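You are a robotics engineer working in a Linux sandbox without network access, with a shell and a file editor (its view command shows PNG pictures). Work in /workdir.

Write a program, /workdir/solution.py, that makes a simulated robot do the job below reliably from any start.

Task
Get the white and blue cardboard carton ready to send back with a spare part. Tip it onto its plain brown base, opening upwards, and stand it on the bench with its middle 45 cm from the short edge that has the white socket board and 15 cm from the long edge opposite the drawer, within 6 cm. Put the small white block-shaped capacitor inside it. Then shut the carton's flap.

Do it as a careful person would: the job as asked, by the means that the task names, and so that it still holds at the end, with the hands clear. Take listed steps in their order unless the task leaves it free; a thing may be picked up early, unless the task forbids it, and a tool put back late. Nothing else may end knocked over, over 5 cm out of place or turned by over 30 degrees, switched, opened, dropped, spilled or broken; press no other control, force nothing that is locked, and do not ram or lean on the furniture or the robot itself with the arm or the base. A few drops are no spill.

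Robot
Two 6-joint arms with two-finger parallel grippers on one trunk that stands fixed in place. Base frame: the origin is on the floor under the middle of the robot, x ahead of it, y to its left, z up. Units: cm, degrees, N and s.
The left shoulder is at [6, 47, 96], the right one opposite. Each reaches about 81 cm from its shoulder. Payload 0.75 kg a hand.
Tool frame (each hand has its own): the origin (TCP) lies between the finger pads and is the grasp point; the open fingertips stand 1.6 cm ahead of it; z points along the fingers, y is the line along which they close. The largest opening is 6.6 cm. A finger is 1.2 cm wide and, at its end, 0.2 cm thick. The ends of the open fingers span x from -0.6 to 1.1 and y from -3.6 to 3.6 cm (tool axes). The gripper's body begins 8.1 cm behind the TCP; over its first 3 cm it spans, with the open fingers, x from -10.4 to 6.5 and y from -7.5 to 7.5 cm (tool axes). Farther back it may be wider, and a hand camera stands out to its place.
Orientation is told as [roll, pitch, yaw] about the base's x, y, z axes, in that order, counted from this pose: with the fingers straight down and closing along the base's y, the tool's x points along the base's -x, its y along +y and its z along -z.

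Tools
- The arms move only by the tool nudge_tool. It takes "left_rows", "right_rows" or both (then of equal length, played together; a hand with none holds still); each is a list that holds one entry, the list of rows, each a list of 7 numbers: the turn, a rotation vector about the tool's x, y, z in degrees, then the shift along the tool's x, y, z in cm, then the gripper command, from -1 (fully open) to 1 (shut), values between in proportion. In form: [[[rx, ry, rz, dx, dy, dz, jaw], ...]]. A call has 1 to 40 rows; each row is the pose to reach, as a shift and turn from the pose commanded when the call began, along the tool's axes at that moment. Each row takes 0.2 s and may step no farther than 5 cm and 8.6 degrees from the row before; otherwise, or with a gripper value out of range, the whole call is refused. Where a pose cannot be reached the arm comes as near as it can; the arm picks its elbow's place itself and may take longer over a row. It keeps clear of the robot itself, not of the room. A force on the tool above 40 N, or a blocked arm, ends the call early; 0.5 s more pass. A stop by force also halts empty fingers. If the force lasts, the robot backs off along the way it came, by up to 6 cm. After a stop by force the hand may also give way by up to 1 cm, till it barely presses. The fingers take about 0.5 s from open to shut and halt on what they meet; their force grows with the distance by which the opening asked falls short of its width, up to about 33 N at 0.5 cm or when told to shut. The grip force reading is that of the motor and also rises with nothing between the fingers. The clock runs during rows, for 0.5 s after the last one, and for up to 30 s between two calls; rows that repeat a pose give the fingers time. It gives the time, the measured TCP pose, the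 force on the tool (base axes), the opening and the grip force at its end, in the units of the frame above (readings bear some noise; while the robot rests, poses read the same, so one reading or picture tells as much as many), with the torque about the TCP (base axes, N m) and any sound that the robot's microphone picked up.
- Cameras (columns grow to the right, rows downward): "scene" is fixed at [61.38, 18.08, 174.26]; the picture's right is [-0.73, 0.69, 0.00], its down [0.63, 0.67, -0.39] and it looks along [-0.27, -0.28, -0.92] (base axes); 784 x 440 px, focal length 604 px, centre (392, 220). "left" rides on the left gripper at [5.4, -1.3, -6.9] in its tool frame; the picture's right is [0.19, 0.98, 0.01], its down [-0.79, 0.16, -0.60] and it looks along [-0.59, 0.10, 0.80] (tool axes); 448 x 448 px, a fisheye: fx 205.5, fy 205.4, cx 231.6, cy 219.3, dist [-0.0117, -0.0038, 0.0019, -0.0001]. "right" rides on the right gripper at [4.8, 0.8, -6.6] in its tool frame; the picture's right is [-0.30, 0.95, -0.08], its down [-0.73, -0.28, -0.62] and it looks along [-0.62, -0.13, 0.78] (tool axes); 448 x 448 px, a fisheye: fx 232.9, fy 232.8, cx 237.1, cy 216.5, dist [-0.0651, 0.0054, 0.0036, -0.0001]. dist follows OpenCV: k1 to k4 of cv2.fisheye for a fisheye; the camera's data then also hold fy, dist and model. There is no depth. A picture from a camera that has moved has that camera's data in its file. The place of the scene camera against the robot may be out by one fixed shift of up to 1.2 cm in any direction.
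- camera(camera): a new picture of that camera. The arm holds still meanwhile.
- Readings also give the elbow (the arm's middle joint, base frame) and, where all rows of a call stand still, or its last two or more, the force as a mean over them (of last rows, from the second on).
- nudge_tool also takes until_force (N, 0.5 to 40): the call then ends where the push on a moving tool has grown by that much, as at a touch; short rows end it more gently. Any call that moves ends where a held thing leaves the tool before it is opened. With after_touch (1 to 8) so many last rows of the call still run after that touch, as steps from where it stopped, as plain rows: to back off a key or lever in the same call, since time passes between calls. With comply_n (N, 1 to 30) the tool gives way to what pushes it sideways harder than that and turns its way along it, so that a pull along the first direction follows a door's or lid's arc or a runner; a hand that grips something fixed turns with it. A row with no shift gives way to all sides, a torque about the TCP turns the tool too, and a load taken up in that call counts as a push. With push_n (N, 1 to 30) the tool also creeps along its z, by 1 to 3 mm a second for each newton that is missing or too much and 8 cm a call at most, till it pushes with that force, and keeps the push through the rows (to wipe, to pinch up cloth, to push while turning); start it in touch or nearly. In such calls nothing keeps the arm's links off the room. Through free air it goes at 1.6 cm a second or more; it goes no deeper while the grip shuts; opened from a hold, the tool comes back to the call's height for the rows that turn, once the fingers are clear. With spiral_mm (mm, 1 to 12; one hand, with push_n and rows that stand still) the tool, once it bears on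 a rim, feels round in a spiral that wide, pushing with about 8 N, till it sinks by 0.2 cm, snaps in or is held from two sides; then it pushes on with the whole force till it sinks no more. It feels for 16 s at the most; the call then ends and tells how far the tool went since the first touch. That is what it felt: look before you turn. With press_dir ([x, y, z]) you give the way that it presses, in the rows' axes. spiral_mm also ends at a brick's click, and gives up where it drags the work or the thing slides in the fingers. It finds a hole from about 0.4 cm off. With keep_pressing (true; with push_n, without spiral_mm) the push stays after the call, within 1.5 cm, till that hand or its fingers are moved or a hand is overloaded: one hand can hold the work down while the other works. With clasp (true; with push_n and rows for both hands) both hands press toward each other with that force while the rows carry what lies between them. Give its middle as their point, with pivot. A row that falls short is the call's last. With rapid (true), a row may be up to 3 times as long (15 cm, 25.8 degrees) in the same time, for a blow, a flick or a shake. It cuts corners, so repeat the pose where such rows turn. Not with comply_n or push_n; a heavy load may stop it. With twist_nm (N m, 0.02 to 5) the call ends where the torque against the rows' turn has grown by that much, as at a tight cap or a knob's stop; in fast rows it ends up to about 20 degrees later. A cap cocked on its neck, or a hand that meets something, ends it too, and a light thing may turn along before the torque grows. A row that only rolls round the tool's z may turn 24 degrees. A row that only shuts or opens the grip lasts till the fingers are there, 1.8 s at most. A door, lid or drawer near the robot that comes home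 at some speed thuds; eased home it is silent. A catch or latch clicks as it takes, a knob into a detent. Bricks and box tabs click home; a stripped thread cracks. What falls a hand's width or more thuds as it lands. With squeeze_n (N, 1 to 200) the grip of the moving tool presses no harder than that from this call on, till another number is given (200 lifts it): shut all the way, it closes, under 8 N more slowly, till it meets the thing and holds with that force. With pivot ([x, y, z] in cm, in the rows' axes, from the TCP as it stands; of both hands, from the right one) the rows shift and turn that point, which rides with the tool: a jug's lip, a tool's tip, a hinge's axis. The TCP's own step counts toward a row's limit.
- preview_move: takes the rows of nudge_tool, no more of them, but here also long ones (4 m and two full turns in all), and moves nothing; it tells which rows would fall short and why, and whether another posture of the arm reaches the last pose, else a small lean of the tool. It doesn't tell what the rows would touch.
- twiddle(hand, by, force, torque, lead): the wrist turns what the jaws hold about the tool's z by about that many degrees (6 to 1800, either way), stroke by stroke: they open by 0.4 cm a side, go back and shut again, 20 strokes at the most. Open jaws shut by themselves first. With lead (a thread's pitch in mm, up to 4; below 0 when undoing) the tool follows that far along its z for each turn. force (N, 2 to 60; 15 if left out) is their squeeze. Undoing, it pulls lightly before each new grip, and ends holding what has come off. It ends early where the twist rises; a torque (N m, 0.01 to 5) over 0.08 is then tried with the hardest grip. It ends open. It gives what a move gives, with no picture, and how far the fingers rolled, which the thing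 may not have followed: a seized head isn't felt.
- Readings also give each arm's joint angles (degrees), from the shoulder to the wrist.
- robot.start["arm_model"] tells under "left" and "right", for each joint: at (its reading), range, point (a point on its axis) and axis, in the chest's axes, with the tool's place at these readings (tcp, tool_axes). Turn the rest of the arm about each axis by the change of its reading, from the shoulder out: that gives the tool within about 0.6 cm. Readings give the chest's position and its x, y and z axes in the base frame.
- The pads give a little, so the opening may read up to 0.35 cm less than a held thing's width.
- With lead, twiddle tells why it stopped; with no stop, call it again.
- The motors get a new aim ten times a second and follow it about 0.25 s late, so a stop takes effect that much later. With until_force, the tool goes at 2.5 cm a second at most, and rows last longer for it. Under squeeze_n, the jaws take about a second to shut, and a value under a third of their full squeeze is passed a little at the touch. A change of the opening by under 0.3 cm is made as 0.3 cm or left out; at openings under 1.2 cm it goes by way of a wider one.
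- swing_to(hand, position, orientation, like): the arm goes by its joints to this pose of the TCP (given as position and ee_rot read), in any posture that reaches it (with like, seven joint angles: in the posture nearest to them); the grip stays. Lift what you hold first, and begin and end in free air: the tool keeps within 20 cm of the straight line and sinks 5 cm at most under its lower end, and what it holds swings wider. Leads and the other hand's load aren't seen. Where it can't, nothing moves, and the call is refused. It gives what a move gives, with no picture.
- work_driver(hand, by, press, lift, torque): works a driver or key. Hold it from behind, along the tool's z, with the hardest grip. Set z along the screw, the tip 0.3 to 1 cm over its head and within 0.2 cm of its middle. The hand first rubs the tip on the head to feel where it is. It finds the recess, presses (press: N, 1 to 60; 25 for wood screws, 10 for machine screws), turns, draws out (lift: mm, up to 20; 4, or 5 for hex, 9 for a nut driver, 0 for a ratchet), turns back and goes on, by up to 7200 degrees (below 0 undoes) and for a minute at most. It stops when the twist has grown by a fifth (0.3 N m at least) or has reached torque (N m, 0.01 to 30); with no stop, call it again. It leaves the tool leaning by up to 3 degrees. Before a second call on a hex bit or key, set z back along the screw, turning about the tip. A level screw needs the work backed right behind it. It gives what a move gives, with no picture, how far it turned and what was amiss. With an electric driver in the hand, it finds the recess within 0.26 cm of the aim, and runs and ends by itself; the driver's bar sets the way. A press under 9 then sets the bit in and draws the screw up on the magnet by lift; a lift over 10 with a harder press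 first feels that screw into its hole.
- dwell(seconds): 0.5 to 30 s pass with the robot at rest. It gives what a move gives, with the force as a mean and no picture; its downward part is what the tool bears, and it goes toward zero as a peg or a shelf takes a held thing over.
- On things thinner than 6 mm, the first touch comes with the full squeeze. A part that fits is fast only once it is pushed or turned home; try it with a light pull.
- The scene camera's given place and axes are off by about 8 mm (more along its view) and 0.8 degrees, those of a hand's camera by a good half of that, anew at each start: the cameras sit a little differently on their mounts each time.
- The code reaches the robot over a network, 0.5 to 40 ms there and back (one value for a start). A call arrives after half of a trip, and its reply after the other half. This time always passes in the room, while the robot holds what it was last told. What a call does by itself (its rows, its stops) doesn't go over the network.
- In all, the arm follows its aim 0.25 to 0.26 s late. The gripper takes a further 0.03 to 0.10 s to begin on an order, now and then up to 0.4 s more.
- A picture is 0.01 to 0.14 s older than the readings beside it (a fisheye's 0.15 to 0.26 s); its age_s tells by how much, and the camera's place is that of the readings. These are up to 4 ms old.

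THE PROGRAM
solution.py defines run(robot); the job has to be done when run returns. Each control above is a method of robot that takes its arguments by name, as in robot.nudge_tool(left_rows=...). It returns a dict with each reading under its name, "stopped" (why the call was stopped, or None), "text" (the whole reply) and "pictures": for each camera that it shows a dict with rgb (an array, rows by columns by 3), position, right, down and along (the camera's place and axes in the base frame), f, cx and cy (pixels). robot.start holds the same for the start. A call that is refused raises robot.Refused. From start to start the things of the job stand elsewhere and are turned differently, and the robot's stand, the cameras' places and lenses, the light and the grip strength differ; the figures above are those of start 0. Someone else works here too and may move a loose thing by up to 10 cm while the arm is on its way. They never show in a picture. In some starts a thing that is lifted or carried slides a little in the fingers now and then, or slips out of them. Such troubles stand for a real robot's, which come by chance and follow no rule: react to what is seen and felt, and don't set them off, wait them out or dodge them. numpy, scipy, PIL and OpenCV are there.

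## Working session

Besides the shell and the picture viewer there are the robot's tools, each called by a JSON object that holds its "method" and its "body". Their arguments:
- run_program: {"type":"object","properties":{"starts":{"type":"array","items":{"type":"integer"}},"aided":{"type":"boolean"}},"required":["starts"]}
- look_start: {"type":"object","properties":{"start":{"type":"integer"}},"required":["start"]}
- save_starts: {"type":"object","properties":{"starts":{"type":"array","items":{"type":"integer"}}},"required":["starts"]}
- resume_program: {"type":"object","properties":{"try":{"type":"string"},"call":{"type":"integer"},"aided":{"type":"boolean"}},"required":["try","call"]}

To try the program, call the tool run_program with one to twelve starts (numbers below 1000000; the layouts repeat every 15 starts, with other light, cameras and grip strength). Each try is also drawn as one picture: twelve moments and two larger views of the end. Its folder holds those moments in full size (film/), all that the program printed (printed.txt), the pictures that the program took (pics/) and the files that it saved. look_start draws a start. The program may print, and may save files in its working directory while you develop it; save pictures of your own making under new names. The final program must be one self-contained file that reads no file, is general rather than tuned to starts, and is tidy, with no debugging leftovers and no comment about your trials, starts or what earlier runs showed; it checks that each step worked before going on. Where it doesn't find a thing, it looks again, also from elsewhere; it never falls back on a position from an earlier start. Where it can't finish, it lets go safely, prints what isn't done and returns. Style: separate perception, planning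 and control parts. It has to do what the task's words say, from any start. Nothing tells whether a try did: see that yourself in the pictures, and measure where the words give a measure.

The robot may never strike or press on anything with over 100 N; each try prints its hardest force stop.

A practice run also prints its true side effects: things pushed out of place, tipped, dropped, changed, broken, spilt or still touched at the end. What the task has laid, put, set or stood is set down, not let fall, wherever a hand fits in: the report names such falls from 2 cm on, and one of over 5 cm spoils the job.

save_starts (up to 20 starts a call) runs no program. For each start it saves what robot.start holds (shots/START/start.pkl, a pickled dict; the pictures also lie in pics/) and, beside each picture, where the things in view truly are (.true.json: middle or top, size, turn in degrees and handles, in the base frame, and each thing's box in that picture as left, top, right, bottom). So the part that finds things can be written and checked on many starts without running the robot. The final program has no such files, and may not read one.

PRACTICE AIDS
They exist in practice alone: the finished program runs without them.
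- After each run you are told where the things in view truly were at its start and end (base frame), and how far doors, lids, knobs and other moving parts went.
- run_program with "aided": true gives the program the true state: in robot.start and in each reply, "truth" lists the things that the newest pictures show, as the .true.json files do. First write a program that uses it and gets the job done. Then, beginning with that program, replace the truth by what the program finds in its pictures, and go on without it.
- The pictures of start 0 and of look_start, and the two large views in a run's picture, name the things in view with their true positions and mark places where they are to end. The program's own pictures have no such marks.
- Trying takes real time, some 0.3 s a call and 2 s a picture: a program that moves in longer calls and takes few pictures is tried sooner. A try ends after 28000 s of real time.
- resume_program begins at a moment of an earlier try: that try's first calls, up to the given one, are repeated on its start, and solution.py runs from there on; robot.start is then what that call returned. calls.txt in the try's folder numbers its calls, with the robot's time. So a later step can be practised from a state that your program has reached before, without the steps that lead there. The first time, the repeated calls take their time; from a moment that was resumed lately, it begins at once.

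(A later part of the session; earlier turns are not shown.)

```bash
cd /workdir && sed -n 1561,1860p solution.py
```

```text
    @property
    def is_loaded(self):
        return self.jaw == 1.0 and self.opening > 1.0

    @property
    def lost_load(self):
        return "left the tool" in (self.readings["stopped"] or "")

    @property
    def upward_force(self):
        return self.readings[self.side + "_force"][2]

    def balls(self):
        """Centres and radii of balls that fill the arm and the hand as they stand."""
        links, link_radii = self.model.arm_balls(self.posture)
        hand, hand_radii = self.model.hand_balls(self.opening)
        return np.vstack([links, apply(self.pose, hand)]), np.r_[link_radii, hand_radii]

    def _play(self, commands):
        while len(commands):
            rotation_vectors, offsets = difference(np.eye(4), inverse(self.command) @ commands[:self.MOST_ROWS])
            count = max(int(np.cumprod(norm(rotation_vectors) < self.MOST_TURN).sum()), 1)
            rows = np.column_stack([rotation_vectors, offsets, np.full(len(offsets), self.jaw)])[:count]
            try:
                self.readings = self.robot.nudge_tool(**{self.side + "_rows": [rows.tolist()]})
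            except self.robot.Refused as refusal:
                raise Setback(f"a move was refused: {refusal}") from refusal
            self.command, commands = commands[count - 1], commands[count:]
            rotation_vector, offset = difference(self.read_pose, self.command)
            if self.readings["stopped"] or norm(offset) > 4.5 or norm(rotation_vector) > 12.0:
                self.command, self.drag = self.read_pose, 0.0
                raise Setback(self.readings["stopped"] or "the arm fell short of its aim")

    def _move(self, postures):
        """Plays postures that begin with the present command, with a lead that makes up for the shoulder's drag."""
        drags = [self.drag]
        for step in np.diff(postures[:, 1]):
            drags.append(np.clip(drags[-1] + np.clip(8 * step, -0.8, 0.8), -self.SHOULDER_DRAG, self.SHOULDER_DRAG))
        postures[:, 1] += np.array(drags) - self.drag
        self.drag = drags[-1]
        self._play(self.model.tool_pose(np.vstack([postures[1:], postures[-1]])))

    def _paced(self, postures_at, pace):
        """Postures along a way from fraction 0 to 1, with the tool's steps no longer than the pace allows."""
        count = 2
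        while count < 600:
            postures = postures_at(np.linspace(0.0, 1.0, count + 1)[:, None])
            poses = self.model.tool_pose(postures)
            rotation_vectors, offsets = difference(poses[:-1], poses[1:])
            excess = max(norm(offsets).max() / pace[0], norm(rotation_vectors).max() / pace[1])
            if excess <= 1.0:
                return postures[1:]
            count = max(count + 1, int(count * excess))
        raise Setback("the arm cannot follow that way smoothly")

    def swing(self, route, pace=FAST):
        """Goes through postures by turning the joints evenly."""
        route = [self.model.solve(self.command)[0], *(route + self.drag * SHOULDER)]
        self._move(np.vstack([route[0]] + [self._paced(lambda fraction: a + (b - a) * fraction, pace)
                                           for a, b in zip(route, route[1:]) if np.abs(b - a).max() > 0.01]))

    def glide(self, poses, pace=STEADY):
        """Goes through poses on straight lines. The commands lead by as much as the soft joints now trail."""
        def postures(aims):
            return self.model.solve(np.array([self.model.within_reach(aim) for aim in aims]))[0]

        lead = difference(self.read_pose, self.command)
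        aims = [self.command] + [nudged(self.model.as_read(pose), *lead) for pose in poses]
        self._move(np.vstack([postures(aims[:1])] + [self._paced(lambda fraction: postures(blend(a, b, fraction)), pace)
                                                     for a, b in zip(aims, aims[1:])]))

    def settle(self, pose, tries=2):
        """Goes slowly to a pose nearby, and works off what friction leaves between the tool and it."""
        for _ in range(tries):
            if norm(origin(pose) - origin(self.pose)) > 0.35:
                self.glide([pose], self.SLOW)

    def touch(self, pose, beyond, force=4.0):
        """Steps down to the pose, and at most `beyond` farther, till something bears that much more than friction."""
        self.glide([raised(pose, min(1.0, self.pose[2, 3] - pose[2, 3] - self.TOUCH_STEP))], self.SLOW)
        friction = np.clip(self.upward_force, 4.0, 13.0)
        for _ in range(12):
            if self.upward_force > friction + force or self.pose[2, 3] < pose[2, 3] - beyond:
                break
            self.glide([raised(self.pose, -self.TOUCH_STEP)], self.SLOW)

    def ease_off(self):
        """Raises the shoulder's aim till the tool just lifts from what it has touched."""
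        height = self.pose[2, 3]
        for _ in range(8):
            if self.pose[2, 3] < height + 0.08:
                self.drag = max(self.drag - 0.5, -self.SHOULDER_DRAG)
                self._play(self.model.tool_pose(np.array([self.model.solve(self.command)[0] - 0.5 * SHOULDER] * 2)))

    def grip(self, opening):
        jaw = 1.0 - 2.0 * min(opening / FULL_OPENING, 1.0)
        if jaw != self.jaw:
            self.jaw = jaw
            self._play(np.array([self.command] * 3))

    def pinch_card(self):
        """Shuts the fingers by steps, so that they whip the card round less."""
        for opening in (0.7, 0.3):
            with suppress(Setback):         # the robot takes card that turns between the pads for lost
                self.grip(opening)
        self.grip(0.0)


# ======================================================================================
# Keeping track of the scene
# ======================================================================================

def nearness_residuals(pose, expected, degrees, centimetres):
    rotation_vector, offset = difference(expected, pose)
    return np.r_[rotation_vector / degrees, offset / centimetres]


def flap_residual(carton, expected):
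    return (carton.flap - expected.flap) / 8.0


class Eyes:
    """Takes pictures and brings the scene and the arms' misreadings up to date."""

    def __init__(self, robot, arms):
        self.robot = robot
        self.arms = arms

    def _picture(self, camera):
        return self.robot.camera(camera=camera)["pictures"][camera]

    def scene_view(self, focus=None):
        view = View(self._picture("scene"), focus)
        for arm in self.arms:
            view.hide_behind(*arm.balls(), 1.5)
        return view

    def hand_view(self, arm, focus=None):
        view = View(self._picture(arm.side), focus, arm.pose @ arm.model.camera_mount)
        view.hide_behind(*arm.balls(), 0.6)
        return view

    @staticmethod
    def track_carton(scene, view):
        """The carton as the scene view shows it, or None."""
        def prior(carton, _):
            return np.r_[nearness_residuals(carton.pose, before.pose, 3.0, 1.5),
                         flap_residual(carton, before), resting_residuals(carton, scene.height)]

        def rating(carton):
            return agreement(view, carton)[0] - 0.001 * norm(carton.lean) - 0.015 * carton.stands_askew

        before = replace(scene.carton, flap=likeliest_flap([view], scene.carton))
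        carton, _ = fit_carton(before, [view], prior, (6, 5, 4, 3, 2, 2))
        if max(carton.flap, before.flap) < 9.0:         # so small a gap shows only from close by
            carton = replace(carton, flap=before.flap)
        found = find_carton(view, scene.height) if rating(carton) < 0.99 else None
        if (scene.bears(found) and rating(found) > rating(carton) + 0.01
                and edge_support(view, found) > 0.7 * edge_support(view, carton)):
            unchanged = replace(found, flap=scene.carton.flap)
            carton = unchanged if rating(unchanged) > rating(found) - 0.005 else found
        return carton if rating(carton) > 0.8 else None

    def refind_carton(self, scene, arm):
        """Finds a carton that has moved, if the cameras see it from where they are."""
        carton = (self.track_carton(scene, self.scene_view(scene.focus))
                  or find_carton(self.hand_view(arm, scene.focus), scene.height))
        if scene.bears(carton):
            scene.carton = carton

    def _refit(self, arm, expected, prior, focus, held=False):
        """Fits the carton, and if the hand's camera sees it well also the hand's pose, to new pictures.
        Gives the carton, or None if it is not about where expected, and the views."""
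        def residuals(carton, tool):
            tool = arm.pose if tool is None else tool
            return np.r_[prior(carton, tool), flap_residual(carton, expected),
                         nearness_residuals(tool, arm.pose, 3.0, 1.2)]

        views = far, near = self.scene_view(focus), self.hand_view(arm, focus)
        near.hide(lambda rays: expected.trace(near.eye, rays)[1] < 3.0)        # too near for the lens
        correction = turn_onto_carton(near, expected, 48)
        if held and agreement(far, expected)[0] < 0.9:      # the misreading has changed as the hand turned
            drift = inverse(turn_onto_carton(far, expected, 16))
            expected, correction = replace(expected, pose=drift @ expected.pose), drift @ correction
        near.pose = correction @ near.pose
        windows = (8, 8, 6, 5, 4, 3, 2, 2)
        carton, tool = fit_carton(expected, views, residuals, windows, correction @ arm.pose)
        flap = likeliest_flap(views, carton)
        if flap != carton.flap:
            expected = replace(expected, flap=flap)
            carton, tool = fit_carton(replace(carton, flap=flap), views, residuals, windows, tool)
        (far_match, far_share), (near_match, near_share) = agreement(far, carton), agreement(near, carton)
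        rotation_vector, offset = difference(arm.read_pose, tool)
        plausible = norm(rotation_vector) < 16 and norm(offset) < 7
        unmistakable = near_match > 0.9 and near_share > 0.3 and norm(origin(tool) - origin(arm.pose)) < 2.0
        if plausible and near_match > 0.8 and (far_match > 0.8 or far_share < 0.25 or unmistakable):
            arm.model.misreading = rotation_vector, offset
            return carton, views
        near.pose = arm.pose @ arm.model.camera_mount
        carton, _ = fit_carton(expected, [far], residuals, windows)
        far_match, far_share = agreement(far, carton)
        return (carton if far_match > 0.88 and far_share > 0.25 else None), views

    def check_carton(self, scene, arm):
        """Makes sure that the carton still rests where it was seen. Gives the views."""
        def prior(carton, _):
            return np.r_[nearness_residuals(carton.pose, before.pose, 2.0, 0.3),
                         resting_residuals(carton, scene.height)]

        before = scene.carton
        carton, views = self._refit(arm, before, prior, scene.focus)
        scene.carton = carton or before
        if carton is None or norm(carton.centre - before.centre) > 1.5:
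            raise Setback("the carton is not where it was seen")
        return views

    def check_hold(self, scene, arm, hold):
        """Makes sure that the carton hangs in the hand. Gives the tool's pose in the carton's frame."""
        def prior(carton, tool):
            rise = tool[2, 3] - arm.pose[2, 3]      # which the scene camera, from above, hardly shows
            return np.r_[nearness_residuals(carton.pose @ hold, tool, 5.0, 0.6), rise / 0.08]

        carton, _ = self._refit(arm, Carton(arm.pose @ inverse(hold), scene.carton.flap), prior, scene.focus, True)
        if carton is None:
            raise Setback("the carton is not in the hand")
        scene.carton = carton
        hold = inverse(carton.pose) @ arm.pose
        if apply(hold, FINGERTIP[None])[0, 2] > CARTON_HALF[2]:
            raise Setback("the carton has slid out of the fingers")
        return hold

    @staticmethod
    def seek_capacitor(scene, view):
        """Looks for the capacitor on the bench and, if it is not there, in the carton.
        While its last place is hidden, it is taken to lie there still."""
        sighting = find_capacitor(view, scene.bench, scene.carton, scene.bench, (-4, -4), (72, 44),
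                                  () if view.is_close else scene.ruled_out)
        if sighting.score > CERTAIN_SCORE:
            scene.capacitor = sighting.pose
        elif scene.capacitor is None or not hidden(view, scene.carton, capacitor_corners(scene.capacitor[None])).any():
            scene.capacitor = sighting.pose if sighting.score > LIKELY_SCORE and not view.is_close else None
        if scene.capacitor is None and view.is_close and scene.carton.tilt < 10:
            scene.filled = shows_filling(view, scene.carton)

    def check_filling(self, scene, arm):
        """Whether the hand's camera sees the capacitor in the carton."""
        return shows_filling(self.check_carton(scene, arm)[1], scene.carton)

    def check_capacitor(self, scene, arm):
        """Whether a close look finds the capacitor in its place. Its size there tells how high the hand truly is."""
        below = np.r_[origin(scene.capacitor)[:2], scene.height]
        view = self.hand_view(arm, below)
        sighting = find_capacitor(view, scene.bench, scene.carton, shift(below), (-8, -8), (8, 8))
        if sighting.score > 0.4:
            sighting = gauge_capacitor(view, sighting)
        if sighting.score < CERTAIN_SCORE or norm((origin(sighting.pose) - below)[:2]) > 4.0:
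            return False
        error = capacitor_corners(sighting.pose)[:, 2].min() - scene.height
        scene.capacitor = raised(sighting.pose, -error)
        arm.model.misreading = difference(arm.read_pose, raised(arm.pose, -error))
        return True


# ======================================================================================
# The job
# ======================================================================================

def affordable(plan, deed):
    if plan.cost > AFFORDABLE:
        raise Setback(f"no safe way was found to {deed}")
    return plan


class Job:
    """Looks, does the first step that is still to be done, clears the hands and looks again."""

    MOST_STEPS = 20
    SHUT_FLAP = 5.0

    def __init__(self, robot):
        self.arms = {side: Arm(robot, side) for side in ("left", "right")}
        self.models = [arm.model for arm in self.arms.values()]
        self.eyes = Eyes(robot, list(self.arms.values()))
        self.scene = unexplored_scene(USUAL_BENCH_HEIGHT, Carton(shift(-100 * Z), 0.0))
        self.knows_bench = False
        self.put_back = None                # how to set down what a hand holds, if its step breaks off

    def do(self):
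        """Gives a list of what could not be done."""
        for steps_left in range(self.MOST_STEPS, -3, -1):
            try:
                self.clear_hands()
                if not self.knows_bench and steps_left > 0:
                    self.get_bearings()
                    continue
                if self.knows_bench:
                    self.survey()
                if steps_left <= 0 or not self.undone():
                    break
```

```bash
cd /workdir && sed -n 1861,2151p solution.py
```

```text
                self.next_step()()
            except Setback as setback:
                print(f"Setback: {setback}.")
        return self.undone()

    def is_placed(self):
        scene = self.scene
        return self.knows_bench and scene.carton.tilt < 5.0 and scene.miss < (5.0 if scene.filled else 4.6)

    def undone(self):
        filled = self.knows_bench and self.scene.filled
        shut = self.knows_bench and self.scene.carton.flap < self.SHUT_FLAP
        return [lack for lack, done in (("the carton does not stand at its place", self.is_placed()),
                                        ("the capacitor is not in the carton", filled),
                                        ("the flap is not shut", shut)) if not done]

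    def next_step(self):
        scene = self.scene
        upright, narrow = scene.carton.tilt < 5.0, scene.carton.flap < WIDE_FLAP - 8.0
        if self.is_placed() and onward_cost(scene, self.models) < AFFORDABLE:
            return self.shut_flap if scene.filled else self.widen_flap if narrow else self.fill_carton
        if upright and scene.carton.flap < 50.0:
            return self.slide_carton
        if upright and scene.carton.flap < 85.0 and plan_sweep(scene, self.models, WIDE_FLAP).cost < 2.5:
            return self.widen_flap
        return self.stand_carton

    # ---- Moving about ----

    def clear_hands(self):
        if self.put_back:
            self.put_back()
            self.put_back = None
        self.park(self.arms.values())

    def park(self, arms):
        for arm in arms:
            if np.abs(arm.posture - arm.model.PARKED).max() > 12.0:
                self.go(arm, arm.model.PARKED)

    def go(self, arm, posture, loaded=False):
        clear = plan_escape(self.scene, arm.model, arm.pose, arm.opening)
        if clear is not None:
            arm.glide([clear], arm.SLOW)
        route = plan_route(self.scene, arm.model, arm.posture, posture, arm.opening, loaded)
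        arm.swing(route, arm.STEADY if loaded else arm.FAST)

    def travel(self, arm, pose, loaded=False):
        self.park(other for other in self.arms.values() if other is not arm)
        model = arm.model
        posture = model.solve(model.within_reach(model.as_read(pose)))[0]
        self.go(arm, np.clip(posture, model.LOW, model.HIGH - 1), loaded)

    def hover_over(self, point, distance, slant=10.0, arm=None):
        """Brings a hand's camera to look at the point; that of a given arm looks from a new side. Gives the arm."""
        models = [arm.model] if arm else reaching(self.models, point)
        shunned = [origin(arm.pose @ arm.model.camera_mount)] if arm else []
        plan = affordable(plan_look(self.scene, models, point, distance, slant, shunned), "take a look")
        arm = self.arms[plan.model.side]
        self.travel(arm, plan.path[0])
        arm.grip(FULL_OPENING)
        return arm

    def approach_carton(self, planner, deed, opening):
        """Plans a path and brings the tool to its first pose. Gives the arm and the plan."""
        scene = self.scene
        for _ in range(2):
            plan, planned_flap = affordable(planner(), deed), scene.carton.flap
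            arm = self.arms[plan.model.side]
            arm.grip(opening)
            self.travel(arm, scene.carton.pose @ plan.path[0])
            self.close_in(arm, plan.path[:1])
            if abs(scene.carton.flap - planned_flap) < 4.0:
                break
        return arm, plan

    def close_in(self, arm, path):
        """Follows a path in the carton's frame and looks at the carton after each short stretch.
        If it has moved, the hand may be inside it, and so goes back by the very way it came."""
        scene, trail = self.scene, []
        try:
            for end in path:
                start = inverse(scene.carton.pose) @ arm.pose
                for part in (0.5, 1.0) if norm(origin(end) - origin(start)) > 7.5 else (1.0,):
                    trail.insert(0, arm.read_pose)
                    arm.settle(scene.carton.pose @ blend(start, end, part), tries=1)
                    self.eyes.check_carton(scene, arm)
                arm.settle(scene.carton.pose @ end)
        except Setback:
            arm.glide(arm.model.as_seen(np.array(trail)), arm.SLOW)
            self.eyes.refind_carton(scene, arm)
            raise

    # ---- Looking ----

    def search_carton(self, spots, height_doubt):
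        """Looks for the carton through a hand's camera, from high above one spot after the other."""
        for spot in spots:
            view = self.eyes.hand_view(self.hover_over(spot, 40.0), spot)
            carton = find_carton(view, self.scene.height, height_doubt)
            if self.scene.bears(carton):
                return carton
        raise Setback("the carton was not found")

    def survey(self):
        """Finds everything anew while the arms are out of the way."""
        scene = self.scene
        view = self.eyes.scene_view(scene.focus)
        scene.carton = (self.eyes.track_carton(scene, view)
                        or self.search_carton([scene.focus, *scene.lookouts], 0.15))
        scene.clutter.update(view, scene.carton)
        if not scene.filled:
            self.eyes.seek_capacitor(scene, view)

    def get_bearings(self):
        """Finds the carton and the bench's edges; a hand looks round for what the scene camera misses."""
        ahead = np.array([[45.0, y, USUAL_BENCH_HEIGHT] for y in (0.0, -40.0, 40.0, 75.0, -75.0)])
        carton = find_carton(self.eyes.scene_view(), USUAL_BENCH_HEIGHT, 0.7) or self.search_carton(ahead, 0.7)
        self.scene = scene = unexplored_scene(carton.corners[:, 2].min(), carton)
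        arm = self.hover_over(scene.focus, 36.0)
        views = list(self.eyes.check_carton(scene, arm))
        for model in self.models:       # most of the offset is the scene camera's, so it holds for both arms
            model.misreading = model.misreading[0], arm.model.misreading[1]
        bench = find_bench(views, scene.focus)
        for heading in range(0, 360, 90):
            if bench is not None and socket_board_share(views, bench) > 0.04:
                break
            aside = turn(Z, heading) @ (np.eye(4) if bench is None else bench @ turn(Z, 135.0))
            views.append(self.eyes.hand_view(self.hover_over(scene.focus + 14.0 * aside[:3, 0], 36.0), scene.focus))
            bench = find_bench(views, scene.focus)
        if bench is None:
            raise Setback("the bench's edges were not found")
        scene.bench, scene.clutter, self.knows_bench = bench, Clutter(bench), True
        scene.clutter.update(views[1], scene.carton)
        self.eyes.seek_capacitor(scene, views[1])

    # ---- The steps ----

    def stand_carton(self):
        scene = self.scene
        arm, plan = self.approach_carton(lambda: plan_carry(scene, self.models), "carry the carton", WALL_OPENING)
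        hold = plan.hold
        self.close_in(arm, plan.path[1::2])
        self.put_back = lambda: self.give_up_carton(arm, hold)
        arm.pinch_card()
        pinched = Carton(arm.pose @ inverse(hold), scene.carton.flap)
        arm.glide(carry_path(scene, pinched, plan.target)[:1] @ hold, arm.SLOW)
        hold = self.eyes.check_hold(scene, arm, hold)
        arm.glide(carry_path(scene, scene.carton, plan.target) @ hold)
        hold = self.eyes.check_hold(scene, arm, hold)
        arm.glide([raised(plan.target, 1.8) @ hold], arm.SLOW)
        hold = self.eyes.check_hold(scene, arm, hold)
        arm.touch(plan.target @ hold, 1.0)
        arm.grip(WALL_OPENING)
        self.leave_carton(arm, hold)

    def leave_carton(self, arm, hold):
        """Draws the fingers off the wall that they have let go."""
        scene, held = self.scene, arm.pose @ inverse(hold)
        self.put_back = None
        scene.carton = scene.lowered(replace(scene.carton, pose=held))
        arm.glide(held @ entry_path(hold)[1:2], arm.SLOW)

    def give_up_carton(self, arm, hold):
        """Sets the carton down where it is, if the hand still has it, and backs well away from it.
        Fingers that have lost it stay shut, so that they cannot hook it."""
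        scene, holding = self.scene, not arm.lost_load
        with suppress(Setback):
            hold, holding = self.eyes.check_hold(scene, arm, hold), True
        if holding:
            arm.touch(scene.lowered(replace(scene.carton, pose=arm.pose @ inverse(hold))).pose @ hold, 1.0)
            arm.grip(WALL_OPENING)
        self.leave_carton(arm, hold)
        arm.glide([backed(arm.pose, HOVER)])
        self.eyes.refind_carton(scene, arm)

    def slide_carton(self):
        scene = self.scene
        arm, plan = self.approach_carton(lambda: plan_push(scene, self.models), "slide the carton to its place", 0.0)
        self.close_in(arm, plan.path[1:2])
        path = scene.carton.pose @ plan.path[2:]
        arm.glide(path, arm.SLOW)
        scene.carton = replace(scene.carton, pose=path[1] @ inverse(path[0]) @ scene.carton.pose)

    def widen_flap(self):
        scene = self.scene
        arm, plan = self.approach_carton(lambda: plan_sweep(scene, self.models, WIDE_FLAP), "open the flap wider", 0.0)
        self.close_in(arm, plan.path[1:2])
        path = scene.carton.pose @ plan.path
        arm.glide(path[2:-1], arm.SLOW)
        scene.carton = replace(scene.carton, flap=WIDE_FLAP)
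        arm.settle(path[-2])
        arm.glide(path[-1:])

    def fill_carton(self):
        scene = self.scene
        if scene.capacitor is None:
            self.search_capacitor()
        if not scene.filled:
            self.lay_in(*self.take_capacitor())

    def search_capacitor(self):
        """Looks over the bench, and into the carton, with a hand's camera."""
        scene = self.scene
        for spot in (scene.focus, *scene.lookouts):
            _, view = self.eyes.check_carton(scene, self.hover_over(spot, 28.0))
            self.eyes.seek_capacitor(scene, view)
            if scene.filled or scene.capacitor is not None:
                return
        scene.ruled_out = ()
        raise Setback("the capacitor was not found")

    def take_capacitor(self):
        """Gives the arm that holds the capacitor and the capacitor's pose in its hand."""
        scene = self.scene
        pick = min((plan_pick(scene, model) for model in reaching(self.models, scene.focus)),
                   key=lambda option: option.cost + plan_drop(scene, option.model).cost)
        if pick.cost > AFFORDABLE:
            scene.rule_out_capacitor()
        arm = self.arms[affordable(pick, "take the capacitor").model.side]
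        self.travel(arm, scene.capacitor @ pick.path[0])
        arm.grip(pick.opening)
        self.confirm_capacitor(arm)
        pick = affordable(plan_pick(scene, arm.model, arm.pose), "take the capacitor")
        arm.grip(pick.opening)
        arm.glide(scene.capacitor @ pick.path[1:2])
        self.confirm_capacitor(arm)
        pick = affordable(plan_pick(scene, arm.model, arm.pose), "take the capacitor")
        _, above, down = scene.capacitor @ pick.path
        arm.grip(pick.opening)
        arm.glide([above], arm.SLOW)
        arm.settle(above)
        arm.touch(down, 0.8)
        arm.ease_off()
        self.put_back = lambda: self.give_up_capacitor(arm, down)
        arm.grip(0.0)
        load, scene.capacitor = inverse(down) @ scene.capacitor, None
        arm.glide([raised(down, 4.0)], arm.SLOW)
        self.expect_load(arm)
        return arm, load

    def confirm_capacitor(self, arm):
        """Makes sure that the capacitor lies under the hand. Glare can hide it, so a look from aside may follow."""
        scene, here = self.scene, arm.pose
        if self.eyes.check_capacitor(scene, arm):
            return
        if not self.eyes.check_capacitor(scene, self.hover_over(origin(scene.capacitor), 20.0, 20.0, arm)):
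            scene.rule_out_capacitor()
            raise Setback("the capacitor is not where it was seen")
        self.travel(arm, backed(here, 5.0))

    @staticmethod
    def expect_load(arm):
        if not arm.is_loaded:
            raise Setback("the capacitor is not in the hand")

    def give_up_capacitor(self, arm, down):
        """Lays the capacitor back where it was taken, if the hand still has it."""
        if arm.is_loaded:
            self.travel(arm, raised(down, 4.0), loaded=True)
            arm.touch(down, 1.0)
        arm.grip(arm.opening + 2.0)

    def lay_in(self, arm, load):
        scene = self.scene
        path = affordable(plan_drop(scene, arm.model, load, arm.opening), "reach into the carton").path
        self.travel(arm, scene.carton.pose @ path[0], loaded=True)
        self.close_in(arm, path[:2])
        self.expect_load(arm)
        arm.touch(scene.carton.pose @ path[2], 0.5)
        self.put_back = None
        arm.grip(arm.opening + RELEASE)
        arm.glide(scene.carton.pose @ path[1::-1], arm.SLOW)
        scene.filled = (self.eyes.check_filling(scene, arm)
                        or self.eyes.check_filling(scene, self.hover_over(scene.focus, 28.0, 5.0)))

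    def shut_flap(self):
        scene = self.scene
        arm, plan = self.approach_carton(lambda: plan_sweep(scene, self.models, 0.0), "shut the flap", 0.0)
        self.close_in(arm, plan.path[1:2])
        path = scene.carton.pose @ plan.path
        arm.glide(path[2:-2], arm.SLOW)
        scene.carton = replace(scene.carton, flap=0.0)
        arm.touch(path[-2], 2.0, force=6.0)
        arm.glide(path[-1:])
        self.eyes.check_carton(scene, self.hover_over(scene.carton.centre, 25.0, 45.0, arm))


def run(robot):
    undone = Job(robot).do()
    print("Not done: " + "; ".join(undone) + "." if undone else "The carton stands packed and shut at its place.")
```

{"method": "run_program", "body": {"starts": [1000,1001,1002,1003,1004,1005,1006,1007,1008,1009,1010,1011], "aided": false}}

```text
start 1000: the program ran to its end; ended at 836 s after 349 calls; force stops 0; side effects: capacitor box on the floor; picture: runs/036_start1000/film.png
truly, at the start (base frame, cm): torch carton middle [35.7, 71.1, 79.3], turned 140.0 degrees; bench back strip top [71.2, 38.0, 75.9], turned 140.0 degrees; fan capacitor middle [37.8, 53.9, 76.8], turned -70.0 degrees; torch carton top [35.7, 71.1, 76.0], turned 140.0 degrees; carton flap middle [38.9, 68.5, 88.2], turned to 81.7 degrees (shut 0.0, open 150.0)
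truly, at the end (base frame, cm): torch carton middle [55.3, 52.2, 79.3], turned 80.0 degrees; bench back strip top [71.2, 38.0, 75.9], turned 140.0 degrees; fan capacitor middle [25.8, -15.0, 0.8], turned -170.0 degrees; torch carton top [55.3, 52.2, 76.0], turned 80.0 degrees; carton flap middle [54.0, 44.8, 87.6], turned to 119.0 degrees (shut 0.0, open 150.0)
truly, parts that move: carton flap turns from 0 (shut) to 150 (open) degrees: 81.7 at the start, 81.7 to 119 on the way, 119 at the end; iron mains switch turns from -12 (shut) to 12 (open) degrees: -12 at the start, -12 to -12 on the way, -12 at the end
Setback: stopped in row 6 (left hand): the held thing left the tool; the commanded pose is now the measured one.
Setback: the capacitor was not found.
Setback: the capacitor was not found.
Setback: the capacitor was not found.
Setback: the capacitor was not found.
Setback: the capacitor was not found.
Setback: the capacitor was not found.
Setback: the capacitor was not found.
Setback: the capacitor was not found.
Setback: the capacitor was not found.
Setback: the capacitor was not found.
Setback: the capacitor was not found.
Setback: the capacitor was not found.
Setback: the capacitor was not found.
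Setback: the capacitor was not found.
Setback: the capacitor was not found.
Setback: the capacitor was not found.
Not done: the capacitor is not in the carton; the flap is not shut.

start 1001: the program ran to its end; ended at 251 s after 147 calls; force stops 0; side effects: none; picture: runs/036_start1001/film.png
truly, at the start (base frame, cm): torch carton middle [54.1, -1.2, 82.0], turned 43.0 degrees; bench back strip top [82.0, -29.9, 75.9], turned 138.0 degrees; fan capacitor middle [48.5, -5.9, 76.8], turned -103.0 degrees; torch carton top [52.0, 1.3, 82.0], turned 43.0 degrees; carton flap middle [59.4, -8.5, 77.6], turned to 85.2 degrees (shut 0.0, open 150.0); plastic cup middle [43.1, 7.9, 80.4], turned 145.0 degrees
truly, at the end (base frame, cm): torch carton middle [65.1, -16.0, 79.4], turned 137.0 degrees; bench back strip top [82.0, -29.9, 75.9], turned 138.0 degrees; torch carton top [65.1, -16.0, 76.1], turned 137.0 degrees; carton flap middle [64.8, -15.7, 82.8], turned to -0.0 degrees (shut 0.0, open 150.0)
truly, parts that move: carton flap turns from 0 (shut) to 150 (open) degrees: 85.2 at the start, -0 to 118.2 on the way, -0 at the end; iron mains switch turns from -12 (shut) to 12 (open) degrees: -12 at the start, -12 to -12 on the way, -12 at the end
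The carton stands packed and shut at its place.

start 1002: the program ran to its end; ended at 256 s after 158 calls; force stops 0; side effects: none; picture: runs/036_start1002/film.png
truly, at the start (base frame, cm): torch carton middle [50.4, -2.3, 82.9], turned 0.0 degrees; bench back strip top [50.4, -43.1, 77.0], turned 96.0 degrees; fan capacitor middle [40.1, -4.7, 77.9], turned -59.0 degrees; torch carton top [50.6, 1.0, 82.8], turned 0.0 degrees; carton flap middle [49.3, -11.1, 78.9], turned to 80.6 degrees (shut 0.0, open 150.0); plastic cup middle [51.9, 13.3, 81.5], turned 45.0 degrees
truly, at the end (base frame, cm): torch carton middle [46.1, -21.3, 80.4], turned 97.0 degrees; bench back strip top [50.4, -43.1, 77.0], turned 96.0 degrees; torch carton top [46.1, -21.3, 77.1], turned 97.0 degrees; carton flap middle [46.0, -20.8, 83.8], turned to -0.0 degrees (shut 0.0, open 150.0)
truly, parts that move: carton flap turns from 0 (shut) to 150 (open) degrees: 80.6 at the start, -0 to 111.1 on the way, -0 at the end; iron mains switch turns from -12 (shut) to 12 (open) degrees: -12 at the start, -12 to -12 on the way, -12 at the end
The carton stands packed and shut at its place.

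start 1003: the program ran to its end; ended at 247 s after 147 calls; force stops 0; side effects: none; picture: runs/036_start1003/film.png
truly, at the start (base frame, cm): torch carton middle [44.2, -2.2, 81.8], turned 88.0 degrees; bench back strip top [45.7, -43.1, 76.8], turned 96.0 degrees; fan capacitor middle [32.0, -10.1, 77.7], turned -101.0 degrees; carton flap middle [43.9, -10.9, 78.4], turned to 73.9 degrees (shut 0.0, open 150.0); plastic cup middle [45.1, 11.1, 81.3], turned 61.0 degrees
truly, at the end (base frame, cm): torch carton middle [44.0, -22.5, 80.2], turned 54.0 degrees; bench back strip top [45.7, -43.1, 76.8], turned 96.0 degrees; fan capacitor middle [43.4, -23.3, 77.8], turned -126.0 degrees; torch carton top [44.0, -22.5, 76.9], turned 54.0 degrees; carton flap middle [44.2, -22.2, 83.7], turned to -0.0 degrees (shut 0.0, open 150.0)
truly, parts that move: carton flap turns from 0 (shut) to 150 (open) degrees: 73.9 at the start, -0 to 109.7 on the way, -0 at the end; iron mains switch turns from -12 (shut) to 12 (open) degrees: -12 at the start, -12 to -12 on the way, -12 at the end
The carton stands packed and shut at its place.

start 1004: the program ran to its end; ended at 263 s after 157 calls; force stops 0; side effects: none; picture: runs/036_start1004/film.png
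truly, at the start (base frame, cm): torch carton middle [53.2, -7.8, 80.1], turned 120.0 degrees; bench back strip top [76.8, -39.6, 75.1], turned 130.0 degrees; fan capacitor middle [35.8, -6.4, 76.0], turned -74.0 degrees; torch carton top [51.5, -5.0, 80.1], turned 120.0 degrees; carton flap middle [57.7, -15.6, 75.2], turned to 90.1 degrees (shut 0.0, open 150.0); plastic cup middle [47.9, 7.0, 79.6], turned 88.0 degrees
truly, at the end (base frame, cm): torch carton middle [62.9, -22.6, 78.5], turned 116.0 degrees; bench back strip top [76.8, -39.6, 75.1], turned 130.0 degrees; fan capacitor middle [64.0, -22.2, 76.1], turned -44.0 degrees; carton flap middle [62.7, -22.2, 82.0], turned to -0.0 degrees (shut 0.0, open 150.0)
truly, parts that move: carton flap turns from 0 (shut) to 150 (open) degrees: 90.1 at the start, -0 to 120.5 on the way, -0 at the end; iron mains switch turns from -12 (shut) to 12 (open) degrees: -12 at the start, -12 to -12 on the way, -12 at the end
Setback: the carton is not where it was seen.
The carton stands packed and shut at its place.

start 1005: the program ran to its end; ended at 246 s after 151 calls; force stops 0; side effects: none; picture: runs/036_start1005/film.png
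truly, at the start (base frame, cm): torch carton middle [35.8, 71.7, 79.6], turned 141.0 degrees; bench back strip top [71.7, 38.9, 76.2], turned 141.0 degrees; fan capacitor middle [38.7, 55.8, 77.1], turned 112.0 degrees; torch carton top [35.8, 71.7, 76.4], turned 141.0 degrees; carton flap middle [39.8, 68.4, 88.6], turned to 92.1 degrees (shut 0.0, open 150.0)
truly, at the end (base frame, cm): torch carton middle [56.0, 52.9, 79.6], turned 65.0 degrees; bench back strip top [71.7, 38.9, 76.2], turned 141.0 degrees; torch carton top [56.0, 52.9, 76.4], turned 65.0 degrees; carton flap middle [56.2, 53.3, 83.1], turned to -0.0 degrees (shut 0.0, open 150.0)
truly, parts that move: carton flap turns from 0 (shut) to 150 (open) degrees: 92.1 at the start, -0 to 114.7 on the way, -0 at the end; iron mains switch turns from -12 (shut) to 12 (open) degrees: -12 at the start, -12 to -12 on the way, -12 at the end
The carton stands packed and shut at its place.

start 1006: the program ran to its end; ended at 341 s after 202 calls; force stops 0; side effects: none; picture: runs/036_start1006/film.png
truly, at the start (base frame, cm): torch carton middle [46.1, 0.5, 81.6], turned 77.0 degrees; bench back strip top [45.6, -37.6, 76.6], turned 95.0 degrees; fan capacitor middle [31.4, 2.6, 77.5], turned -47.0 degrees; torch carton top [46.8, 3.7, 81.6], turned 78.0 degrees; carton flap middle [44.2, -8.3, 76.9], turned to 87.8 degrees (shut 0.0, open 150.0); plastic cup middle [46.6, 16.6, 81.1], turned 131.0 degrees
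truly, at the end (base frame, cm): torch carton middle [43.8, -15.6, 80.0], turned 96.0 degrees; bench back strip top [45.6, -37.6, 76.6], turned 95.0 degrees; fan capacitor middle [43.3, -17.5, 77.9], turned 95.0 degrees; torch carton top [43.8, -15.6, 76.7], turned 96.0 degrees; carton flap middle [43.8, -15.2, 83.5], turned to -0.0 degrees (shut 0.0, open 150.0)
truly, parts that move: carton flap turns from 0 (shut) to 150 (open) degrees: 87.8 at the start, -0 to 113.1 on the way, -0 at the end; iron mains switch turns from -12 (shut) to 12 (open) degrees: -12 at the start, -12 to -12 on the way, -12 at the end
Setback: the carton is not where it was seen.
Setback: stopped in row 6 (right hand): the held thing left the tool; the commanded pose is now the measured one.
The carton stands packed and shut at its place.

start 1007: the program ran to its end; ended at 242 s after 150 calls; force stops 0; side effects: none; picture: runs/036_start1007/film.png
truly, at the start (base frame, cm): torch carton middle [47.4, 4.4, 80.3], turned 135.0 degrees; bench back strip top [80.0, -31.6, 76.9], turned 135.0 degrees; fan capacitor middle [42.2, -7.0, 77.8], turned -131.0 degrees; torch carton top [47.4, 4.4, 77.0], turned 135.0 degrees; carton flap middle [51.4, 0.4, 89.2], turned to 98.6 degrees (shut 0.0, open 150.0); plastic cup middle [42.7, 15.2, 81.4], turned 164.0 degrees
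truly, at the end (base frame, cm): torch carton middle [62.7, -16.1, 80.3], turned 121.0 degrees; bench back strip top [80.0, -31.6, 76.9], turned 135.0 degrees; fan capacitor middle [63.3, -16.5, 77.9], turned -39.0 degrees; torch carton top [62.7, -16.1, 77.0], turned 121.0 degrees; carton flap middle [62.5, -15.8, 83.8], turned to -0.0 degrees (shut 0.0, open 150.0)
truly, parts that move: carton flap turns from 0 (shut) to 150 (open) degrees: 98.6 at the start, -0 to 117.1 on the way, -0 at the end; iron mains switch turns from -12 (shut) to 12 (open) degrees: -12 at the start, -12 to -12 on the way, -12 at the end
The carton stands packed and shut at its place.

start 1008: the program ran to its end; ended at 924 s after 365 calls; force stops 0; side effects: fan capacitor was let fall 3 cm into its place; picture: runs/036_start1008/film.png
truly, at the start (base frame, cm): torch carton middle [54.1, -3.6, 81.2], turned 123.0 degrees; bench back strip top [81.4, -34.5, 75.6], turned 136.0 degrees; fan capacitor middle [50.1, -14.8, 76.5], turned 17.0 degrees; torch carton top [52.4, -0.9, 80.5], turned 123.0 degrees; carton flap middle [59.3, -11.7, 78.4], turned to 86.4 degrees (shut 0.0, open 150.0); plastic cup middle [48.2, 8.4, 80.1], turned 79.0 degrees
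truly, at the end (base frame, cm): torch carton middle [65.2, -19.9, 79.0], turned 121.0 degrees; bench back strip top [81.4, -34.5, 75.6], turned 136.0 degrees; fan capacitor middle [54.2, -15.3, 76.5], turned -52.0 degrees; torch carton top [65.2, -19.9, 75.7], turned 121.0 degrees; carton flap middle [68.9, -26.0, 87.5], turned to 114.0 degrees (shut 0.0, open 150.0)
truly, parts that move: carton flap turns from 0 (shut) to 150 (open) degrees: 86.4 at the start, 86.4 to 114 on the way, 114 at the end; iron mains switch turns from -12 (shut) to 12 (open) degrees: -12 at the start, -12 to -12 on the way, -12 at the end
Setback: stopped in row 5 (right hand): the held thing left the tool; the commanded pose is now the measured one.
Setback: the capacitor is not where it was seen.
Setback: no safe way was found to take the capacitor.
Setback: the capacitor is not where it was seen.
Setback: the capacitor was not found.
Setback: the capacitor is not where it was seen.
Setback: no safe way was found to take the capacitor.
Setback: the capacitor is not where it was seen.
Setback: the capacitor is not where it was seen.
Setback: the capacitor was not found.
Setback: the capacitor is not where it was seen.
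Setback: no safe way was found to take the capacitor.
Setback: the capacitor is not where it was seen.
Setback: the capacitor was not found.
Setback: the capacitor is not where it was seen.
Setback: no safe way was found to take the capacitor.
Setback: the capacitor was not found.
Not done: the capacitor is not in the carton; the flap is not shut.

start 1009: the program ran to its end; ended at 240 s after 143 calls; force stops 0; side effects: none; picture: runs/036_start1009/film.png
truly, at the start (base frame, cm): torch carton middle [36.3, 9.5, 79.8], turned 91.0 degrees; bench back strip top [34.9, -39.1, 76.4], turned 91.0 degrees; fan capacitor middle [26.6, 3.4, 77.3], turned 108.0 degrees; torch carton top [36.3, 9.5, 76.5], turned 91.0 degrees; carton flap middle [36.4, 6.0, 88.5], turned to 74.4 degrees (shut 0.0, open 150.0); plastic cup middle [40.0, 19.3, 80.9], turned 89.0 degrees
truly, at the end (base frame, cm): torch carton middle [36.5, -16.7, 79.8], turned 77.0 degrees; bench back strip top [34.9, -39.1, 76.4], turned 91.0 degrees; carton flap middle [36.6, -16.3, 83.3], turned to -0.0 degrees (shut 0.0, open 150.0)
truly, parts that move: carton flap turns from 0 (shut) to 150 (open) degrees: 74.4 at the start, -0 to 114.9 on the way, -0 at the end; iron mains switch turns from -12 (shut) to 12 (open) degrees: -12 at the start, -12 to -12 on the way, -12 at the end
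The carton stands packed and shut at its place.

start 1010: the program ran to its end; ended at 243 s after 146 calls; force stops 0; side effects: none; picture: runs/036_start1010/film.png
truly, at the start (base frame, cm): torch carton middle [52.3, -3.4, 81.1], turned 144.0 degrees; bench back strip top [80.5, -36.0, 76.0], turned 134.0 degrees; fan capacitor middle [45.8, -15.4, 76.9], turned -31.0 degrees; torch carton top [49.7, -1.4, 81.0], turned 144.0 degrees; carton flap middle [59.2, -8.4, 78.3], turned to 66.7 degrees (shut 0.0, open 150.0)
truly, at the end (base frame, cm): torch carton middle [64.3, -21.3, 79.5], turned 134.0 degrees; bench back strip top [80.5, -36.0, 76.0], turned 134.0 degrees; fan capacitor middle [64.5, -20.9, 77.1], turned -45.0 degrees; torch carton top [64.3, -21.3, 76.2], turned 134.0 degrees; carton flap middle [63.9, -21.0, 82.9], turned to -0.0 degrees (shut 0.0, open 150.0)
truly, parts that move: carton flap turns from 0 (shut) to 150 (open) degrees: 66.7 at the start, -0 to 116.1 on the way, -0 at the end; iron mains switch turns from -12 (shut) to 12 (open) degrees: -12 at the start, -12 to -12 on the way, -12 at the end
The carton stands packed and shut at its place.

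start 1011: the program ran to its end; ended at 233 s after 142 calls; force stops 0; side effects: none; picture: runs/036_start1011/film.png
truly, at the start (base frame, cm): torch carton middle [45.9, -6.9, 82.6], turned 71.0 degrees; bench back strip top [46.3, -49.2, 76.7], turned 96.0 degrees; fan capacitor middle [36.6, -11.4, 77.6], turned 132.0 degrees; torch carton top [45.5, -3.7, 82.2], turned 71.0 degrees; carton flap middle [46.7, -16.3, 79.5], turned to 83.5 degrees (shut 0.0, open 150.0); plastic cup middle [45.5, 8.4, 81.2], turned 127.0 degrees
truly, at the end (base frame, cm): torch carton middle [46.0, -26.7, 80.1], turned 96.0 degrees; bench back strip top [46.3, -49.2, 76.7], turned 96.0 degrees; fan capacitor middle [45.8, -27.9, 77.7], turned -85.0 degrees; torch carton top [46.0, -26.7, 76.8], turned 96.0 degrees; carton flap middle [46.0, -26.2, 83.6], turned to -0.0 degrees (shut 0.0, open 150.0)
truly, parts that move: carton flap turns from 0 (shut) to 150 (open) degrees: 83.5 at the start, -0 to 114.4 on the way, -0 at the end; iron mains switch turns from -12 (shut) to 12 (open) degrees: -12 at the start, -12 to -12 on the way, -12 at the end
The carton stands packed and shut at its place.
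```

View /workdir/runs/036_start1000/film.png

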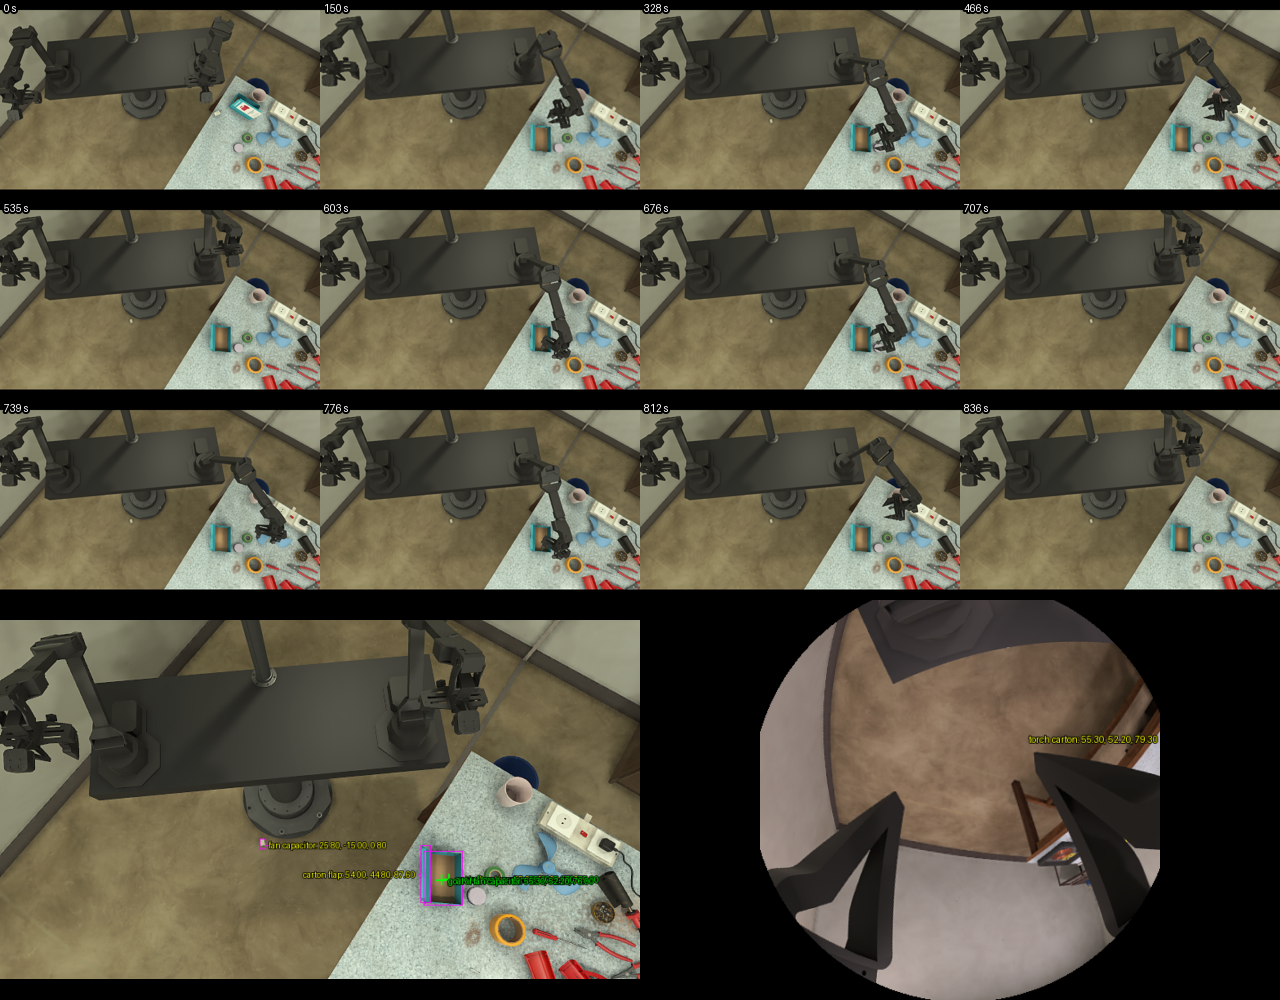

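```bash
cd /workdir && ls runs/036_start1000 runs/036_start1000/film | head -40; ls runs/036_start1000/pics | grep png | head -80 | tr '\n' ' '; grep -n "left the tool" runs/036_start100[068]/calls.txt | cut -c1-300; head -5 runs/036_start1000/calls.txt | cut -c1-300
```

```text
runs/036_start1000:
calls.txt
film
film.png
pics
printed.txt
solution.py

runs/036_start1000/film:
00_0s.png
01_150s.png
02_328s.png
03_466s.png
04_535s.png
05_603s.png
06_676s.png
07_707s.png
08_739s.png
09_776s.png
10_812s.png
11_836s.png
000_left.png 000_right.png 000_scene.png 003_scene.png 006_scene.png 007_left.png 010_scene.png 015_scene.png 016_left.png 019_scene.png 020_left.png 022_scene.png 023_left.png 031_scene.png 036_scene.png 037_left.png 041_scene.png 042_left.png 044_scene.png 045_left.png 047_scene.png 048_left.png 054_scene.png 055_left.png 057_scene.png 058_left.png 060_scene.png 061_left.png 076_scene.png 081_left.png 084_left.png 107_scene.png 112_scene.png 113_left.png 115_scene.png 116_left.png 118_scene.png 119_left.png 121_scene.png 122_left.png 126_scene.png 130_scene.png 131_left.png 133_scene.png 134_left.png 136_scene.png 137_left.png 139_scene.png 140_left.png 143_scene.png 147_scene.png 148_left.png 150_scene.png 151_left.png 153_scene.png 154_left.png 156_scene.png 157_left.png 160_scene.png 163_scene.png 164_left.png 166_scene.png 167_left.png 169_scene.png 170_left.png 172_scene.png 173_left.png 176_scene.png 179_scene.png 180_left.png 182_scene.png 183_left.png 185_scene.png 186_left.png 188_scene.png 189_left.png 192_scene.png 195_scene.png 196_left.png 198_scene.png 1 2.8 s nudge_tool
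2 4.8 s nudge_tool
3 4.8 s camera
4 12.8 s nudge_tool
5 12.8 s camera
```

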